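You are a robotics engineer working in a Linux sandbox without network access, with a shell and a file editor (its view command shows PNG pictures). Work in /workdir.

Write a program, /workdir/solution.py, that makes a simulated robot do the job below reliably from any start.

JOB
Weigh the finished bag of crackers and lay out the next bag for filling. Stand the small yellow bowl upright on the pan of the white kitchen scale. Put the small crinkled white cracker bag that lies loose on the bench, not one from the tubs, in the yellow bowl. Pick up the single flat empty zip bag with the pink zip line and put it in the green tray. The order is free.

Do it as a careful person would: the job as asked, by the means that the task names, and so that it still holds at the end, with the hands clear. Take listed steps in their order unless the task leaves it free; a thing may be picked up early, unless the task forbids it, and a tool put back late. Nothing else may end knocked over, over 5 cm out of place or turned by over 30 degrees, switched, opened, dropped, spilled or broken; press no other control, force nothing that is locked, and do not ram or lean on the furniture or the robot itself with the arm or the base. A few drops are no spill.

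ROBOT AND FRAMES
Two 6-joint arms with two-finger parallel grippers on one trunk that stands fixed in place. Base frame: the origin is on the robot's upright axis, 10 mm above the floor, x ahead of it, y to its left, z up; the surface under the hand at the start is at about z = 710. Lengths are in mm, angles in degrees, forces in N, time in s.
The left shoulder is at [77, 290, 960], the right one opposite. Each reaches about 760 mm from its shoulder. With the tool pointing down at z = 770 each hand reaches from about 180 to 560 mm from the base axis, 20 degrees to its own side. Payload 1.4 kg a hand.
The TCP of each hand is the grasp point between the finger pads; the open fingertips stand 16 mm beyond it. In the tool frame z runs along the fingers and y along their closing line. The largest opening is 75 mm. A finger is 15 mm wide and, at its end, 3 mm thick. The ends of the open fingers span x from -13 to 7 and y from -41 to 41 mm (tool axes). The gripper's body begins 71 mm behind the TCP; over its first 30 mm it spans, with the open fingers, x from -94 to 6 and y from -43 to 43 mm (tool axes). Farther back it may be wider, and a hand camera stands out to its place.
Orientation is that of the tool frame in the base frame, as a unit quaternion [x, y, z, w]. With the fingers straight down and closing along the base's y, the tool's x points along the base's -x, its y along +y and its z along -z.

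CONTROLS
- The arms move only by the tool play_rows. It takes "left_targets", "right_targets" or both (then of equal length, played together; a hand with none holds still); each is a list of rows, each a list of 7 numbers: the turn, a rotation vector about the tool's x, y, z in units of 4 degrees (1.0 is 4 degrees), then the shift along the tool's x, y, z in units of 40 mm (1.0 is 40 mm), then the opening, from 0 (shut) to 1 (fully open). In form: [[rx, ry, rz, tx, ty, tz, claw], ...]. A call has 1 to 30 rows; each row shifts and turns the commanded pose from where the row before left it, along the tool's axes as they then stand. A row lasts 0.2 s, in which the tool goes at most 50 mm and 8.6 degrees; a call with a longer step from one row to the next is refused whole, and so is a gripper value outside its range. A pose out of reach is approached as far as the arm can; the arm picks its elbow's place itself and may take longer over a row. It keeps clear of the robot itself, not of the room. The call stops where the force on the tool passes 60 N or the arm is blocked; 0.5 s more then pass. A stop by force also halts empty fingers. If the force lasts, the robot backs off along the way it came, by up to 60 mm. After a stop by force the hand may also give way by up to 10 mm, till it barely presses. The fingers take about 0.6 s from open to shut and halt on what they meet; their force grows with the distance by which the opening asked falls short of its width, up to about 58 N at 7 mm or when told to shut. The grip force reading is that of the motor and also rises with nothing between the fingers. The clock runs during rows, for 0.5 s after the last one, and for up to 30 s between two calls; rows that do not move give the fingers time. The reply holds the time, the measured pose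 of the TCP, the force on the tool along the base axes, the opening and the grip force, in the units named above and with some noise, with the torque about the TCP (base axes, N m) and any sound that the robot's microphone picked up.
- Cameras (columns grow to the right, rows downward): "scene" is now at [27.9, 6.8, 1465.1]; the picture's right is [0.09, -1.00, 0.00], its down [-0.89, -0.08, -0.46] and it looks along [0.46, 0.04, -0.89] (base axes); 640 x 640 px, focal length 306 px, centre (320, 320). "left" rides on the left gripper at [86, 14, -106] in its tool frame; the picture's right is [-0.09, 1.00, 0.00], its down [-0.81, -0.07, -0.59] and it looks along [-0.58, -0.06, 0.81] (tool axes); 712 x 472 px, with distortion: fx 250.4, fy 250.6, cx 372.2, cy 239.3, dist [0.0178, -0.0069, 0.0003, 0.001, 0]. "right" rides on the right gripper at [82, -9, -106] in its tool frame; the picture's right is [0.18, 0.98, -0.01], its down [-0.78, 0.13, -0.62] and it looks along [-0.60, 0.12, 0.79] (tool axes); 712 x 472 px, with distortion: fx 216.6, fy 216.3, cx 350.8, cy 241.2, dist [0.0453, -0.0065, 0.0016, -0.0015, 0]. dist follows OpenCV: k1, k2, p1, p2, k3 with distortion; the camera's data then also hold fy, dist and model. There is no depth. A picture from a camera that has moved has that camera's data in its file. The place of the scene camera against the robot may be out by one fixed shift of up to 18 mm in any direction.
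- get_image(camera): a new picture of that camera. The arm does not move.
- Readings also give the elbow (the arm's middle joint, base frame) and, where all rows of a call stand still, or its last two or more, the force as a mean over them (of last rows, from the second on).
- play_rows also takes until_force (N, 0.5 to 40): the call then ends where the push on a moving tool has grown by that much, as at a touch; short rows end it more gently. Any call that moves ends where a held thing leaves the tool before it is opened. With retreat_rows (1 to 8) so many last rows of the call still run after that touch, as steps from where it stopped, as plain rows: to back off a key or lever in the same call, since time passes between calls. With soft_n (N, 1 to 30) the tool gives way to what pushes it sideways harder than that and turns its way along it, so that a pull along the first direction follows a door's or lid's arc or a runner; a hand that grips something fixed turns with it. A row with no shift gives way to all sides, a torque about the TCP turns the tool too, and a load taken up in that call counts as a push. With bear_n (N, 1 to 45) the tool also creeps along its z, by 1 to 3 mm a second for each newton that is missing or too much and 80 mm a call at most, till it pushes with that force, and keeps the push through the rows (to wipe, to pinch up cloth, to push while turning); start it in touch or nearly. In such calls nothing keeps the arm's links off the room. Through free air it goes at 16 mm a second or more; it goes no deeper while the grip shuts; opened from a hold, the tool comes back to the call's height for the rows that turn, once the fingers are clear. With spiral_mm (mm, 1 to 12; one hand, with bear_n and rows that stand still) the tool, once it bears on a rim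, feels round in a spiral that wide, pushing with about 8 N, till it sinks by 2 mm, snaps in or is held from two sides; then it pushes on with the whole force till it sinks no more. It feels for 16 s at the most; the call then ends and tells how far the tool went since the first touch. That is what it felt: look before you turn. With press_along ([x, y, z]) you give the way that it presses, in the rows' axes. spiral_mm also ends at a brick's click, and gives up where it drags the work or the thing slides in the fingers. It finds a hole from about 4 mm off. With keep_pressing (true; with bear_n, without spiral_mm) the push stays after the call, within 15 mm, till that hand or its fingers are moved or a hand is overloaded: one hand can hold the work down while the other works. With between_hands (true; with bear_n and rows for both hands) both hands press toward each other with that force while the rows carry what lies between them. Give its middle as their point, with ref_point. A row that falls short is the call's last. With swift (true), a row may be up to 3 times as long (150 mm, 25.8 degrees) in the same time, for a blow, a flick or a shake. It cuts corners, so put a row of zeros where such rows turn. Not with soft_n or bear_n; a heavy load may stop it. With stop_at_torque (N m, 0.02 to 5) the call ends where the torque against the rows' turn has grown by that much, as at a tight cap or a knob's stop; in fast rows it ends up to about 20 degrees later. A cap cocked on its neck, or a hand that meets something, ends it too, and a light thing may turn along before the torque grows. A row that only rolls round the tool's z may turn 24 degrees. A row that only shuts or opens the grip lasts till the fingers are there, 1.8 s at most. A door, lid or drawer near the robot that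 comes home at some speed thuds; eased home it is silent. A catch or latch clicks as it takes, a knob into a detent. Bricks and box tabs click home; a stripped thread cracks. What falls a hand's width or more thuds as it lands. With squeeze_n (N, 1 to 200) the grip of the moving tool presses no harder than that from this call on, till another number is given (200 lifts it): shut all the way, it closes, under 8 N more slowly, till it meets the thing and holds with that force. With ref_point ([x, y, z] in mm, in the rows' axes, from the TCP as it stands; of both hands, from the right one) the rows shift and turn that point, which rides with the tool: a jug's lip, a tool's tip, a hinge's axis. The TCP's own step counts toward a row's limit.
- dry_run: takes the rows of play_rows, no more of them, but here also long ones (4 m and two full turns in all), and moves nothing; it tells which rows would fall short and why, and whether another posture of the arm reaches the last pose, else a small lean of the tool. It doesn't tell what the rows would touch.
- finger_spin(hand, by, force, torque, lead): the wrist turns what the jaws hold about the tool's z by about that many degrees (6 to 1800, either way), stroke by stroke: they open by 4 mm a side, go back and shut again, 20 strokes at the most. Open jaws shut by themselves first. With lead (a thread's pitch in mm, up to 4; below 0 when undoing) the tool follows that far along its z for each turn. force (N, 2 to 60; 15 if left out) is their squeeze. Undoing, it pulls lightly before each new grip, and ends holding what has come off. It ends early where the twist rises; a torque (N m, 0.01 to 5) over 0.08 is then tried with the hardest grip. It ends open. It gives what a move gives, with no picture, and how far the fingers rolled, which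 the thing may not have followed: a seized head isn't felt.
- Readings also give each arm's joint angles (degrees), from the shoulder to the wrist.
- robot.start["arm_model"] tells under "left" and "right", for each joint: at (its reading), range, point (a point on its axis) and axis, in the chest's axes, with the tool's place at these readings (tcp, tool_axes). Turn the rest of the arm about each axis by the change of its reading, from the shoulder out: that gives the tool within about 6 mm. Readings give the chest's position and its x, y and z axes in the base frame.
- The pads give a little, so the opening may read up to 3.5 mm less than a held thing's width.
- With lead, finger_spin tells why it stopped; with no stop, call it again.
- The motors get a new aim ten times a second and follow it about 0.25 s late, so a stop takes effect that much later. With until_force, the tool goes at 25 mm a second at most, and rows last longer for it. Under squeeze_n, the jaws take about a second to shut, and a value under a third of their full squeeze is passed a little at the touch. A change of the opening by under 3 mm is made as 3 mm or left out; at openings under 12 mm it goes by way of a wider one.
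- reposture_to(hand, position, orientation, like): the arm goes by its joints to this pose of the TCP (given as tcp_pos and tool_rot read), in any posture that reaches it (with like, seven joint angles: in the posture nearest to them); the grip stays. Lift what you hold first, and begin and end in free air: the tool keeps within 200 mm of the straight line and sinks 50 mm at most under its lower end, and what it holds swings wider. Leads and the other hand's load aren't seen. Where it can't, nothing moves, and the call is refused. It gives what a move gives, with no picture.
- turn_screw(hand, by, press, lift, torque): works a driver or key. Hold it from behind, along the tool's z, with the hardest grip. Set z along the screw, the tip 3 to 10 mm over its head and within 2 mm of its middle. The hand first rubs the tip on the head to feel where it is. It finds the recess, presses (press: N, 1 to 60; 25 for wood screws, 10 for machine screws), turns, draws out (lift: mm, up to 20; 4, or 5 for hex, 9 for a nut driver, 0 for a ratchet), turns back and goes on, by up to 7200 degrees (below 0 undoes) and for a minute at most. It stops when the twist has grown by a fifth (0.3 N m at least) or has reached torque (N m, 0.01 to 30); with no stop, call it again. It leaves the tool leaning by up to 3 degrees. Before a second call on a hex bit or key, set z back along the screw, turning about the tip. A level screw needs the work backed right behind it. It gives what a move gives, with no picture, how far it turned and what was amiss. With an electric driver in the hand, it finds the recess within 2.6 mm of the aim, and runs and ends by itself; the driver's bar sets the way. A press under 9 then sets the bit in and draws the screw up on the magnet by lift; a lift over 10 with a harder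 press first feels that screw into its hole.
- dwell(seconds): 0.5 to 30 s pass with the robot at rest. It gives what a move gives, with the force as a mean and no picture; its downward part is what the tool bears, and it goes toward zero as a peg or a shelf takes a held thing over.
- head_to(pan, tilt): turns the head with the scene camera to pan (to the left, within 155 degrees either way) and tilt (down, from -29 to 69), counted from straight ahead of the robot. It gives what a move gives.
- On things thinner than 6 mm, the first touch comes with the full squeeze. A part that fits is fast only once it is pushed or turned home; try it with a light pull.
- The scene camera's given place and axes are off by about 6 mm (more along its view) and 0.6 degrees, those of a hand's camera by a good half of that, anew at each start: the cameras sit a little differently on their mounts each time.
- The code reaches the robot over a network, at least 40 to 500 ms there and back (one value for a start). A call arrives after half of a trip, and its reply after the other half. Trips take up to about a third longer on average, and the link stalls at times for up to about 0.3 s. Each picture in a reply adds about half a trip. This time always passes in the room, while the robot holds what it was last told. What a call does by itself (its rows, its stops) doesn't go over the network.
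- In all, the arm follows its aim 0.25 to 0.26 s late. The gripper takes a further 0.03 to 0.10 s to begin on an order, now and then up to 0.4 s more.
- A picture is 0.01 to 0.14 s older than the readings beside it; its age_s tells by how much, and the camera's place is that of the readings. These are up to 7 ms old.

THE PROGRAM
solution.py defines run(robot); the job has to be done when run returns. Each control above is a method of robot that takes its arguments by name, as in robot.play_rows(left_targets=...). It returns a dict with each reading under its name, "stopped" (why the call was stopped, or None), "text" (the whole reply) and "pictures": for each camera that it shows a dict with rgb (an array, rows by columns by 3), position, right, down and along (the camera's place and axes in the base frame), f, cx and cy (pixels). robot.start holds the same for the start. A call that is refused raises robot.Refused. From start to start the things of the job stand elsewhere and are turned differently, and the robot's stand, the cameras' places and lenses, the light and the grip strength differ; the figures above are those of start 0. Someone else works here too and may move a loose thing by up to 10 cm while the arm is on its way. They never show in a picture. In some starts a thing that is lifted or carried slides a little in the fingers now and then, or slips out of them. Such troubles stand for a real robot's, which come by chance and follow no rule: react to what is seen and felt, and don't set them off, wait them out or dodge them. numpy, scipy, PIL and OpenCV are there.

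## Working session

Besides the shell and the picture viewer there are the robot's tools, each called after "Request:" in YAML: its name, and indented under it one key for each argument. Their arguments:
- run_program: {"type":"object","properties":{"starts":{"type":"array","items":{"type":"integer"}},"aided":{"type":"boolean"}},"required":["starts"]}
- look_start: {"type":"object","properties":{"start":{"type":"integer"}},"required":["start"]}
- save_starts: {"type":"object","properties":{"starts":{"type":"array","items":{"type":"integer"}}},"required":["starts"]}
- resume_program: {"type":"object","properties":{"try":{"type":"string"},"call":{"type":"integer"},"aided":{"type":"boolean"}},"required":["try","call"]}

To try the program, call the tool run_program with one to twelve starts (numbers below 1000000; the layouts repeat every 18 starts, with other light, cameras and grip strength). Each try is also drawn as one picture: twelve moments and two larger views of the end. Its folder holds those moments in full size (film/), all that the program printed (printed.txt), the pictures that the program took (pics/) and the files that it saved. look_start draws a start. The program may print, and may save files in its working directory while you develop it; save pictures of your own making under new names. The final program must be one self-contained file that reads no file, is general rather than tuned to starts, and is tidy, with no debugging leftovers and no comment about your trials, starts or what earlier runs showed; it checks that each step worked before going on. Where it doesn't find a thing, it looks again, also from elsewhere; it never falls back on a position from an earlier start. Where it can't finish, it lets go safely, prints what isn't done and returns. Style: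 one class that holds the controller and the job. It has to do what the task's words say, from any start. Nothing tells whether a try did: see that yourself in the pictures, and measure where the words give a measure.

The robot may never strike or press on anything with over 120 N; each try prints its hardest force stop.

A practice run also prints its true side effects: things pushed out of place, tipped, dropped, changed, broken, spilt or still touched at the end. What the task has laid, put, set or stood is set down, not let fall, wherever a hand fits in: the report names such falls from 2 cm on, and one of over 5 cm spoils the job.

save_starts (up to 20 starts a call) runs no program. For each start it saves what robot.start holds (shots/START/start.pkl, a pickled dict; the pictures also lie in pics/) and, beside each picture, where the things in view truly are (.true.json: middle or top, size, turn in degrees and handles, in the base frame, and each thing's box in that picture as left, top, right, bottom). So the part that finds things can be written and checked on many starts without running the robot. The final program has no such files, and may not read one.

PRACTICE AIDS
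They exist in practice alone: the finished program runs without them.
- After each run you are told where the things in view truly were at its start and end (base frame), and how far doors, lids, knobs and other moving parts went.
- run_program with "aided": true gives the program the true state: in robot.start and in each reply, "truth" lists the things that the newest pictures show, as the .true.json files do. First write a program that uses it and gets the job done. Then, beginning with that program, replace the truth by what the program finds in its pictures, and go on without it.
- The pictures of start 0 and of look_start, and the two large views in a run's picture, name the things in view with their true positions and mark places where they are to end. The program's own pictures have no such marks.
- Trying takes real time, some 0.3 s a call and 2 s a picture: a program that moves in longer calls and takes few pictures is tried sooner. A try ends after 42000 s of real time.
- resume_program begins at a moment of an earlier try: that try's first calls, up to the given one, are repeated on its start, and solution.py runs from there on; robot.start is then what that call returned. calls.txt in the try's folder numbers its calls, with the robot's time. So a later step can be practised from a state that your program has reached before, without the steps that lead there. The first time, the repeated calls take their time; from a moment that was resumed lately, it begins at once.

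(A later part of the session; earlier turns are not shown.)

Request:
run_program:
  starts: [30,21,22,20]
  aided: true

```text
start 30: the program ran to its end; ended at 173 s after 108 calls; force stops 0; side effects: none; picture: runs/015_start30/film.png
truly, at the start (base frame, mm): small yellow bowl middle [314.0, 118.0, 749.0], turned 149.0 degrees; kitchen scale pan top [450.0, 267.0, 743.0], turned 58.0 degrees; fresh cracker bag middle [380.0, -84.0, 735.0], turned -77.0 degrees; weighing bowl top [314.0, 118.0, 729.0], turned 149.0 degrees; empty zip bag middle [491.0, -121.0, 725.0], its own corners [[456.0, -166.0, 725.0], [517.0, -172.0, 725.0], [526.0, -80.0, 725.0], [464.0, -74.0, 725.0]], 100% lying open; green tray top [599.0, -245.0, 729.0], turned 127.0 degrees; mixed cracker bag middle [570.0, 139.0, 890.0], turned -119.0 degrees; kitchen scale middle [465.0, 258.0, 734.0], turned 58.0 degrees; mixed cracker bag middle [562.0, 63.0, 878.0], turned -83.0 degrees; mixed cracker bag middle [569.0, 122.0, 825.0], turned -126.0 degrees; mixed cracker bag middle [596.0, 82.0, 922.0], turned 112.0 degrees; mixed cracker bag middle [617.0, 106.0, 913.0], turned -133.0 degrees; mixed cracker bag middle [615.0, 147.0, 865.0], turned -121.0 degrees; mixed cracker bag middle [629.0, 176.0, 913.0], turned -153.0 degrees; mixed cracker bag middle [619.0, 176.0, 856.0], turned -166.0 degrees; mixed cracker bag middle [570.0, 50.0, 827.0], turned -66.0 degrees
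truly, at the end (base frame, mm): small yellow bowl middle [441.0, 272.0, 767.0], turned -142.0 degrees; kitchen scale pan top [449.0, 267.0, 743.0], turned 58.0 degrees; fresh cracker bag middle [442.0, 264.0, 761.0]; weighing bowl top [441.0, 272.0, 747.0], turned -142.0 degrees; empty zip bag middle [491.0, -121.0, 725.0], its own corners [[456.0, -166.0, 725.0], [517.0, -172.0, 725.0], [526.0, -80.0, 725.0], [464.0, -74.0, 725.0]], 100% lying open; green tray top [599.0, -245.0, 729.0], turned 127.0 degrees; kitchen scale middle [465.0, 258.0, 734.0], turned 58.0 degrees; hanging edge of the table cloth middle [469.0, -270.0, 667.0], its own corners [[307.0, -123.0, 505.0], [639.0, -429.0, 679.0], [640.0, -429.0, 705.0], [298.0, -112.0, 705.0]], 37% lying open; kitchen scale tare button middle [567.0, 259.0, 744.0], slid to -0.0 (shut 0.0, open 2.0); mixed cracker bag middle [570.0, 139.0, 890.0], turned -119.0 degrees
truly, parts that move: kitchen scale tare button slides from 0 (shut) to 2 (open) mm: -0 at the start, -0 to -0 on the way, -0 at the end
8,50 h43 t0,0)
108 LOOK 16 left z723 e[-3.3  3.7  6.9  1.4  0.7  1.6] bo(303,131,-80 h39 t-4,4) cr(312,126,-20 h43 t0,0)
  mv l [353. 245.  75.] [27.  2. 28.] x1 err [ 2.1 -1.1  4.4] [ 0.1 -0.6 -0.8] F[-1. -2. -1.] g8.7
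115 LOOK 17 scene z723 e[15.9  1.7  1.8  0.4  0.2  0. ] bo(386,192,-80 h37 t0,-0) tu(656,91,-90) tr(376,199,-130) cr(385,185,-110 h53 t0,0)
115 LOOK 18 left z723 e[-3.1  3.6  6.7  1.3  0.7  1.5] bo(374,204,-81 h46 t-2,2) cr(384,200,-190 h53 t0,0)
  mv l [415. 305.  72.] [45.  6. 28.] x1 err [-2.1 -1.4  0.2] [0.1 0.3 0. ] F[-1. -1.  1.] g8.7
123 LOOK 19 scene z723 e[15.6  1.7  1.8  0.4  0.2  0.1] bo(455,266,-81 h35 t2,-0) tu(655,91,-90) sc(462,266,-32) tr(375,199,-130) cr(460,262,-270 h47 t0,0)
123 LOOK 20 left z723 e[-2.9  3.7  6.4  1.3  0.6  1.3] bo(442,276,-81 h40 t1,1) sc(462,266,-32) cr(452,272,-350 h47 t0,0)
  mv l [416. 301.  60.] [50.  6. 29.] x1 err [3.5 2.8 1.9] [ 0.2 -0.5  0.1] F[-1.  1.  0.] g8.4
  mv l [416. 301.  50.] [50.  6. 29.] x5 err [ 7.8 -0.   5.7] [-0.6 -1.9 -0.1] F[-1.  2. 11.] g8.4
  fingers 32.0 31.9 0.1
  mv l [394. 308.  85.] [50.  6. 28.] x2 err [-9.1  1.4 -4.9] [0.6 1.7 0.1] F[ 0. -0. -3.] g32.5
  mv l [385. 309. 105.] [50.  5. 26.] x1 err [2.9 1.6 0.2] [ 0.1 -0.5 -0. ] F[ 1. -1. -2.] g32.5
  mv l [270. 460. 277.] [-0.  0. -0.] x1 err [ 0.  -1.5 -0.1] [-1.  -0.7 -0. ] F[ 1. -1. -3.] g32.5
146 LOOK 21 scene z722 e[16.5  2.2  1.8  0.3  0.2  0. ] bo(439,279,-72 h18 t1,-0) tu(656,90,-90) sc(464,266,-32) tr(377,200,-130) cr(441,276,-420 h27 t0,0)
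  mv r [ 390. -150.  250.] [10.  0. -0.] x1 err [-5.6 -0.8  3. ] [ 0.4 -0.4  0.7] F[-7. -4. -4.] g74.8
153 LOOK 22 right z722 e[-3.7 14.7  9.  -2.1  1.3 -0. ] bo(439,279,-71 h17 t1,-0) sc(463,266,-33) cr(439,272,-400 h27 t0,0)
  mv r [ 270. -460.  278.] [-0.  0. -0.] x1 err [-2.7  4.   0.8] [-0.5  0.2 -0.6] F[-4.  4. -3.] g74.8
  mv l [370. 230. 250.] [-10.   0.  -0.] x1 err [-2.   2.5  0.3] [ 0.3 -0.6  0. ] F[-6.  2. -0.] g75.1
162 LOOK 23 left z722 e[ 1.4  4.8 -1.1 -1.6  1.5  0.6] bo(439,279,-71 h18 t1,-0) sc(463,267,-33) cr(443,280,-430 h26 t0,0)
  mv l [270. 460. 278.] [-0.  0. -0.] x1 err [ 1.2 -1.6  0. ] [0.3 0.3 0. ] F[ 3.  0. -0.] g75.1
  mv r [ 420. -320.  250.] [-10.   0.  -0.] x1 err [-0.2 -1.8  2.8] [ 0.3 -0.3  0.3] F[-8. -0. -3.] g74.8
168 LOOK 24 right z722 e[-3.9 14.3  9.  -2.1  1.3  0. ]
  mv r [ 270. -460.  278.] [-0.  0. -0.] x1 err [ 4.9  1.5 -2.8] [-0.1  0.5 -0.7] F[ 5. -2.  1.] g74.8
Not done: the zip bag is not seen at the tray.
END time 172.8 calls 108

start 21: the program ran to its end; ended at 244 s after 150 calls; force stops 0; side effects: none; picture: runs/015_start21/film.png
truly, at the start (base frame, mm): small yellow bowl middle [220.0, 85.0, 752.0], turned -30.0 degrees; kitchen scale pan top [496.0, 254.0, 746.0], turned 47.0 degrees; fresh cracker bag middle [424.0, -23.0, 738.0], turned 15.0 degrees; weighing bowl top [220.0, 85.0, 732.0], turned -30.0 degrees; empty zip bag middle [488.0, -121.0, 729.0], its own corners [[451.0, -164.0, 729.0], [512.0, -172.0, 728.0], [525.0, -81.0, 729.0], [464.0, -73.0, 729.0]], 100% lying open; green tray top [609.0, -290.0, 732.0], turned 130.0 degrees; mixed cracker bag middle [579.0, 136.0, 894.0], turned -122.0 degrees; mixed cracker bag middle [567.0, 60.0, 881.0], turned -85.0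 degrees; mixed cracker bag middle [603.0, 77.0, 926.0], turned 109.0 degrees; mixed cracker bag middle [625.0, 101.0, 916.0], turned -136.0 degrees; mixed cracker bag middle [577.0, 118.0, 829.0], turned -129.0 degrees; mixed cracker bag middle [605.0, 6.0, 908.0], turned 15.0 degrees; mixed cracker bag middle [625.0, 141.0, 868.0], turned -124.0 degrees; mixed cracker bag middle [575.0, 47.0, 831.0], turned -69.0 degrees; mixed cracker bag middle [640.0, 169.0, 917.0], turned -155.0 degrees; kitchen scale middle [510.0, 241.0, 737.0], turned 47.0 degrees
truly, at the end (base frame, mm): small yellow bowl middle [504.0, 261.0, 770.0], turned 50.0 degrees; kitchen scale pan top [496.0, 254.0, 746.0], turned 47.0 degrees; fresh cracker bag middle [499.0, 253.0, 765.0]; weighing bowl top [504.0, 261.0, 750.0], turned 50.0 degrees; empty zip bag middle [575.0, -312.0, 735.0], its own corners [[526.0, -330.0, 739.0], [576.0, -366.0, 739.0], [621.0, -289.0, 732.0], [562.0, -270.0, 735.0]], 93% lying open; green tray top [609.0, -290.0, 732.0], turned 130.0 degrees; kitchen scale middle [510.0, 241.0, 737.0], turned 47.0 degrees; hanging edge of the table cloth middle [459.0, -269.0, 671.0], its own corners [[304.0, -115.0, 509.0], [622.0, -435.0, 683.0], [623.0, -435.0, 708.0], [296.0, -103.0, 708.0]], 37% lying open
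truly, parts that move: kitchen scale tare button slides from 0 (shut) to 2 (open) mm: -0 at the start, -0 to -0 on the way, -0 at the end
 z731 e[-1.8 -7.9  2.1 -1.5 -0.7  1.7] zi(486,-131,262)
  mv r [ 456. -105.   43.] [-8. 25.  0.] x1 err [-1.2  0.3  0.4] [-0.5 -0.4  0.1] F[-7. -3.  1.] g31.6
182 LOOK 29 right z732 e[-2.2 -7.5  1.8 -1.3 -0.8  2. ] zi(486,-131,262)
  mv r [ 468. -106.   22.] [-8. 25.  0.] x1 err [0.  0.5 0.4] [-0.1  0.1  0. ] F[-4. -2.  2.] g31.6
  nudge [-0. -0. -7.] [ 2.2  0.8 -5.4] z 16.5 [-8. 25. -0.] [-2.1, 0.4, 1.7]
  nudge [-0. -0. -7.] [ 2.5  1.1 -1.2] z 15.3 [-8. 26. -1.] [-2.5, -0.3, 3.3]
  nudge [ -8.2  -3.9 -13. ] [ 2.7  0.9 -0.7] z 14.6 [-8. 27. -2.] [1.6, 1.8, 9.5]
  fingers 0 1.1 53.5
  mv r [ 480. -103.   87.] [-8. 28. -2.] x2 err [-0.5  1.2  1.8] [0.4 0.6 0.1] F[ 5.  3. -2.] g1.1
197 LOOK 30 scene z731 e[-5.5 -1.9  4.7 -0.2 -0.  -0.1] bo(503,252,-25 h18 t1,-1) tu(662,66,-91) sc(509,231,-43) cr(509,244,-170 h27 t0,0)
197 LOOK 31 right z731 e[-2.1 -7.5  1.8 -1.3 -0.8  2. ]
  mv r [ 535. -187.   87.] [-12.  26.  -1.] x2 err [-0.2  0.3 -0.5] [ 0.2 -0.2 -0.1] F[-4. -0.  1.] g1.1
205 LOOK 32 scene z731 e[-5.9 -1.9  4.7 -0.2 -0.  -0.1] bo(504,252,-22 h17 t2,-1) tu(662,66,-91) sc(509,231,-43) cr(509,244,-170 h27 t0,0)
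205 LOOK 33 right z731 e[-2.1 -7.6  1.8 -1.3 -0.8  1.9]
  mv r [ 591. -272.   87.] [-15.  25.  -0.] x1 err [ 0.3  0.8 -0.2] [-0.3  0.3  0.3] F[-9. -0.  0.] g1.1
212 LOOK 34 scene z731 e[-6.1 -1.8  4.6 -0.2 -0.1 -0.1] bo(504,252,-19 h17 t2,-1) tu(662,66,-91) sc(509,231,-43) tr(606,-299,-50) cr(509,244,-170 h26 t0,0)
212 LOOK 35 right z731 e[-2.  -7.6  1.8 -1.3 -0.9  1.9]
  mv r [ 591. -273.   57.] [-15.  25.  -0.] x3 err [-1.4 -0.5 -2.6] [ 0.   0.3 -0. ] F[-10.  -0.   0.] g1.1
  mv r [ 591. -273.   27.] [-15.  25.  -0.] x2 err [-0.6  0.8 -2.7] [0.  0.2 0.1] F[-11.  -2.   2.] g1.1
  nudge [-0. -0. -7.] [ 0.4 -1.  -4.7] z 19.2 [-15.  25.   0.] [2.0, -0.3, 1.2]
  nudge [-0. -0. -7.] [ 3.9  0.3 -0.3] z 18.9 [-15.  26.  -0.] [-0.7, -0.2, 3.9]
  nudge [-4.2 -0.2 -6. ] [ 5.3  0.7 -0.4] z 18.5 [-15.  27.  -1.] [4.7, 0.3, 4.4]
  fingers 62.0 61.9 0.1
  mv r [ 583. -266.   58.] [-15.  29.  -2.] x2 err [-5.   0.3 -3.5] [-0.2  1.2 -0.1] F[ 8.  1. -2.] g61.9
  mv r [ 578. -266.  105.] [-15.  27.  -1.] x1 err [-0.6  0.  -1.6] [ 0.2 -0.5  0.1] F[ 1. -1. -2.] g61.9
  mv r [ 270. -460.  269.] [-0.  0. -0.] x1 err [1.8 2.7 1.4] [ 0.6 -0.5  0.1] F[ 1.  1. -1.] g61.9
243 LOOK 36 scene z731 e[-6.3 -1.6  4.7 -0.2 -0.1 -0.1] bo(504,253,-17 h17 t2,-1) tu(662,66,-91) sc(509,231,-43) tr(606,-299,-50) cr(509,244,-170 h26 t0,0) zi(576,-324,-120 h4 t0,0)
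END time 243.3 calls 150

start 22: the program ran to its end; ended at 174 s after 117 calls; force stops 0; side effects: none; picture: runs/015_start22/film.png
truly, at the start (base frame, mm): small yellow bowl middle [320.0, 150.0, 751.0], turned 133.0 degrees; kitchen scale pan top [542.0, 313.0, 745.0], turned 33.0 degrees; fresh cracker bag middle [439.0, 14.0, 737.0], turned -25.0 degrees; weighing bowl top [320.0, 150.0, 731.0], turned 133.0 degrees; empty zip bag middle [560.0, -63.0, 728.0], its own corners [[527.0, -109.0, 728.0], [588.0, -112.0, 727.0], [593.0, -20.0, 727.0], [531.0, -17.0, 727.0]], 100% lying open; green tray top [700.0, -220.0, 731.0], turned 145.0 degrees; mixed cracker bag middle [628.0, 200.0, 892.0], turned -117.0 degrees; mixed cracker bag middle [623.0, 124.0, 880.0], turned -80.0 degrees; mixed cracker bag middle [628.0, 183.0, 828.0], turned -124.0 degrees; mixed cracker bag middle [657.0, 144.0, 924.0], turned 114.0 degrees; kitchen scale middle [552.0, 298.0, 736.0], turned 33.0 degrees; mixed cracker bag middle [677.0, 169.0, 915.0], turned -131.0 degrees; mixed cracker bag middle [632.0, 111.0, 830.0], turned -64.0 degrees; mixed cracker bag middle [673.0, 209.0, 867.0], turned -119.0 degrees; mixed cracker bag middle [686.0, 239.0, 915.0], turned -150.0 degrees; mixed cracker bag middle [665.0, 74.0, 907.0], turned 20.0 degrees
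truly, at the end (base frame, mm): small yellow bowl middle [549.0, 304.0, 769.0], turned 128.0 degrees; kitchen scale pan top [542.0, 313.0, 745.0], turned 33.0 degrees; fresh cracker bag middle [551.0, 300.0, 762.0]; weighing bowl top [549.0, 304.0, 749.0], turned 128.0 degrees; empty zip bag middle [564.0, -57.0, 728.0], its own corners [[524.0, -97.0, 728.0], [585.0, -109.0, 727.0], [603.0, -19.0, 727.0], [542.0, -7.0, 728.0]], 100% lying open; green tray top [700.0, -220.0, 731.0], turned 145.0 degrees; kitchen scale middle [552.0, 298.0, 736.0], turned 33.0 degrees
truly, parts that move: kitchen scale tare button slides from 0 (shut) to 2 (open) mm: -0 at the start, -0 to -0 on the way, -0 at the end
.3 -5.2 -1.3  2.9 -1.3] zi(561,-60,-92)
  mv r [530. -32.  43.] [-22.  25.   0.] x2 err [ 1.3 -2.1  1.2] [-0.2  0.  -0.3] F[-2. -2.  1.] g32.0
132 LOOK 24 right z729 e[ 1.9 -4.4 -4.9 -1.4  2.7 -1.4] zi(561,-60,-92)
  mv r [541. -37.  22.] [-22.  25.   0.] x3 err [ 0.6 -0.1  0.8] [0.4 0.3 0. ] F[-2. -2.  1.] g32.0
  nudge [-0. -0. -7.] [ 1.4  1.3 -0.6] z 21.8 [-22.  25.  -0.] [-0.8, -0.6, 2.4]
  nudge [ -8.   -4.4 -13. ] [-1.1 -0.8 -5.3] z 16.5 [-22.  26.  -1.] [5.8, 4.7, 4.7]
  fingers 0 0.0 39.1
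  mv r [542. -38.  87.] [-22.  26.  -1.] x2 err [-0.7 -0.1 -0.4] [-0.   0.5 -0. ] F[ 3.  1. -2.] g0.0
150 LOOK 25 scene z730 e[ 3.7  8.9 -0.2  0.1  0.2  0.2] bo(549,310,-83 h18 t1,0) tu(719,155,-90) sc(552,304,-57) cr(552,307,70 h27 t0,0)
150 LOOK 26 right z730 e[ 2.  -4.4 -4.8 -1.4  2.7 -1.4]
Starting over: the zip bag is not in the fingers
  mv r [541. -38. 105.] [-22.  26.  -1.] x1 err [1.2 1.2 1. ] [ 0.2 -0.4  0.2] F[ 8.  6. -2.] g0.0
  mv r [ 270. -460.  270.] [-0.  0. -0.] x1 err [-2.8  0.9 -0.1] [ 0.8 -0.9 -0.6] F[-3.  3. -3.] g0.0
160 LOOK 27 scene z730 e[ 3.4  8.8 -0.3  0.1  0.2  0.2] bo(549,310,-82 h18 t1,0) tu(719,155,-90) sc(552,304,-57) tr(703,-216,-34) cr(552,307,70 h27 t0,0) zi(565,-54,-101)
Starting over: no hand has a clear way to take the zip bag to the tray
160 LOOK 28 scene z730 e[ 3.2  8.7 -0.5  0.1  0.1  0.2] bo(549,310,-81 h17 t1,0) tu(719,155,-90) sc(552,304,-57) tr(703,-216,-34) cr(552,307,70 h27 t0,0) zi(565,-54,-101)
Starting over: no hand has a clear way to take the zip bag to the tray
160 LOOK 29 scene z730 e[ 3.   8.6 -0.6  0.1  0.1  0.2] bo(549,310,-80 h17 t1,0) tu(720,155,-90) sc(552,304,-57) tr(703,-216,-34) cr(552,307,70 h26 t0,0) zi(565,-54,-101)
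Starting over: no hand has a clear way to take the zip bag to the tray
160 LOOK 30 scene z730 e[ 2.9  8.5 -0.7  0.1  0.1  0.2] bo(550,310,-80 h17 t1,0) tu(720,155,-90) sc(552,304,-57) tr(703,-216,-34) cr(552,308,70 h26 t0,0) zi(565,-54,-101)
Starting over: no hand has a clear way to take the zip bag to the tray
160 LOOK 31 scene z730 e[ 2.8  8.5 -0.8  0.1  0.1  0.2] bo(550,310,-79 h17 t1,0) tu(720,155,-90) sc(552,304,-57) tr(703,-216,-34) cr(552,308,70 h26 t0,0) zi(565,-54,-101)
Starting over: no hand has a clear way to take the zip bag to the tray
160 LOOK 32 scene z730 e[ 2.6  8.4 -0.9  0.1  0.1  0.2] bo(550,310,-78 h17 t1,0) tu(720,155,-90) sc(552,304,-57) tr(703,-216,-34) cr(553,308,70 h26 t0,0) zi(565,-54,-101)
Not done: the zip bag is not seen at the tray.
END time 159.7 calls 117

start 20: the program ran to its end; ended at 226 s after 154 calls; force stops 0; side effects: none; picture: runs/015_start20/film.png
truly, at the start (base frame, mm): small yellow bowl middle [310.0, 29.0, 744.0], turned 163.0 degrees; kitchen scale pan top [525.0, 189.0, 738.0], turned 38.0 degrees; fresh cracker bag middle [472.0, -84.0, 730.0], turned -138.0 degrees; weighing bowl top [310.0, 29.0, 724.0], turned 163.0 degrees; empty zip bag middle [506.0, -187.0, 720.0], its own corners [[466.0, -228.0, 721.0], [527.0, -239.0, 720.0], [545.0, -149.0, 720.0], [484.0, -137.0, 720.0]], 100% lying open; green tray top [621.0, -372.0, 724.0], turned -48.0 degrees; mixed cracker bag middle [607.0, 65.0, 885.0], turned -124.0 degrees; mixed cracker bag middle [593.0, -10.0, 873.0], turned -88.0 degrees; mixed cracker bag middle [628.0, -65.0, 900.0], turned 13.0 degrees; mixed cracker bag middle [605.0, 47.0, 820.0], turned -131.0 degrees; mixed cracker bag middle [629.0, 5.0, 917.0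], turned 107.0 degrees; mixed cracker bag middle [637.0, -84.0, 860.0], turned 150.0 degrees; kitchen scale middle [536.0, 175.0, 729.0], turned 38.0 degrees; mixed cracker bag middle [652.0, 28.0, 908.0], turned -138.0 degrees; hanging edge of the table cloth middle [472.0, -335.0, 662.0], its own corners [[323.0, -175.0, 500.0], [628.0, -507.0, 674.0], [629.0, -507.0, 700.0], [315.0, -163.0, 700.0]], 37% lying open; mixed cracker bag middle [669.0, 96.0, 908.0], turned -157.0 degrees
truly, at the end (base frame, mm): small yellow bowl middle [532.0, 189.0, 762.0], turned -176.0 degrees; kitchen scale pan top [525.0, 189.0, 738.0], turned 38.0 degrees; fresh cracker bag middle [533.0, 181.0, 756.0]; weighing bowl top [532.0, 189.0, 742.0], turned -176.0 degrees; empty zip bag middle [596.0, -345.0, 729.0], its own corners [[561.0, -379.0, 724.0], [619.0, -386.0, 724.0], [626.0, -311.0, 724.0], [569.0, -309.0, 726.0]], 83% lying open; green tray top [621.0, -372.0, 724.0], turned -48.0 degrees; hanging edge of the table cloth middle [472.0, -335.0, 662.0], its own corners [[323.0, -175.0, 500.0], [628.0, -507.0, 674.0], [629.0, -507.0, 700.0], [315.0, -163.0, 700.0]], 37% lying open; green tray middle [621.0, -372.0, 742.0], turned -48.0 degrees
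truly, parts that move: kitchen scale tare button slides from 0 (shut) to 2 (open) mm: -0 at the start, -0 to -0 on the way, -0 at the end
g32.1
173 LOOK 30 right z720 e[-2.5 -3.4  0.4 -1.7 -1.2  1. ] zi(505,-191,79)
  mv r [ 485. -165.   43.] [-11.  25.   0.] x1 err [0.1 2.8 1.9] [-0.1 -0.2  0. ] F[-6. -3.  2.] g32.1
176 LOOK 31 right z720 e[-2.7 -1.9  0.8 -1.6 -1.2  1.1] zi(505,-192,79)
  mv r [ 497. -168.   21.] [-11.  25.   0.] x2 err [ 1.4 -0.9  0.3] [-0.2 -0.4 -0.1] F[-4. -2.  2.] g32.1
  nudge [-0. -0. -7.] [ 1.4  0.4 -5.1] z 16.5 [-11.  26.   0.] [-3.1, -1.1, 1.9]
  nudge [-0. -0. -7.] [ 4.2  0.8 -1.1] z 15.4 [-11.  26.  -0.] [-7.7, -2.6, 5.9]
  nudge [ -8.7  -2.6 -13. ] [ 5.   1.2 -0.5] z 14.9 [-11.  28.  -1.] [2.2, 0.9, 8.9]
  fingers 0 1.5 57.0
  mv r [ 513. -165.   87.] [-11.  30.  -1.] x2 err [-0.8  0.5  0.6] [ 0.4  0.7 -0. ] F[ 4.  2. -3.] g1.5
190 LOOK 32 scene z720 e[ 1.6  5.3 -3.6  0.2  0.1  0.2] bo(533,187,-79 h17 t1,-0) tu(690,-2,-91) sc(538,173,-52) cr(535,181,-80 h27 t0,0)
190 LOOK 33 right z720 e[-2.6 -1.9  0.8 -1.6 -1.2  1.1]
  mv r [ 559. -259.   87.] [-5. 27. -1.] x2 err [ 0.1 -0.2  0.3] [-0.1 -0.2  0.3] F[-8. -1.  0.] g1.5
197 LOOK 34 scene z720 e[ 1.2  5.  -3.7  0.2  0.1  0.2] bo(533,187,-77 h17 t1,-0) tu(690,-2,-91) sc(538,173,-52) cr(535,181,-80 h26 t0,0)
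197 LOOK 35 right z720 e[-2.6 -1.8  0.8 -1.6 -1.2  1. ]
  mv r [ 606. -353.   87.] [-0. 25. -0.] x1 err [ 0.9  0.4 -0.7] [-0.3 -0.1 -0.2] F[-9.  1.  1.] g1.5
204 LOOK 36 scene z720 e[ 0.9  4.7 -3.8  0.3  0.   0.1] bo(534,187,-76 h17 t2,-1) tu(690,-2,-91) sc(539,173,-52) tr(618,-375,-48) cr(535,181,-80 h26 t0,0)
204 LOOK 37 right z720 e[-2.6 -1.8  0.8 -1.6 -1.2  1. ]
  mv r [ 606. -353.   57.] [-0. 25. -0.] x1 err [1.7 0.4 4.5] [-0.   0.  -0.2] F[1. 0. 1.] g1.5
  mv r [ 606. -353.   27.] [-0. 25. -0.] x1 err [-0.2  0.   0.4] [ 0.2 -0.1 -0.1] F[1. 1. 2.] g1.5
  nudge [-0. -0. -7.] [ 1.4  0.  -5.4] z 21.6 [ 0. 25. -0.] [1.3, 0.6, 1.0]
  nudge [-0. -0. -7.] [ 3.5 -0.8 -0.7] z 20.9 [ 0. 26. -0.] [-3.7, 0.8, 4.8]
  nudge [-4.2  0.4 -6. ] [ 5.1 -0.7 -0.3] z 20.6 [-0. 28.  0.] [5.1, 0.5, 4.5]
  fingers 62.0 62.2 0.1
  mv r [ 596. -354.   60.] [ 1. 28. -0.] x2 err [-3.3 -0.  -0.7] [-0.   0.7 -0. ] F[ 6. -1. -2.] g62.2
  mv r [ 592. -354.  105.] [ 1. 28. -0.] x1 err [ 0.2  0.3 -1.6] [ 0.  -0.1  0. ] F[-1. -0. -2.] g62.2
  mv r [ 270. -460.  280.] [-0.  0. -0.] x1 err [ 0.2  1.8 -0.1] [ 0.7 -0.4 -0.3] F[-1.  1. -3.] g62.2
226 LOOK 38 scene z720 e[ 0.7  4.4 -3.9  0.3  0.   0.1] bo(534,187,-75 h17 t2,-1) tu(690,-2,-91) sc(539,173,-52) tr(618,-375,-48) cr(536,181,-80 h26 t0,0) zi(597,-351,100 h4 t0,0)
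END time 225.7 calls 154
```

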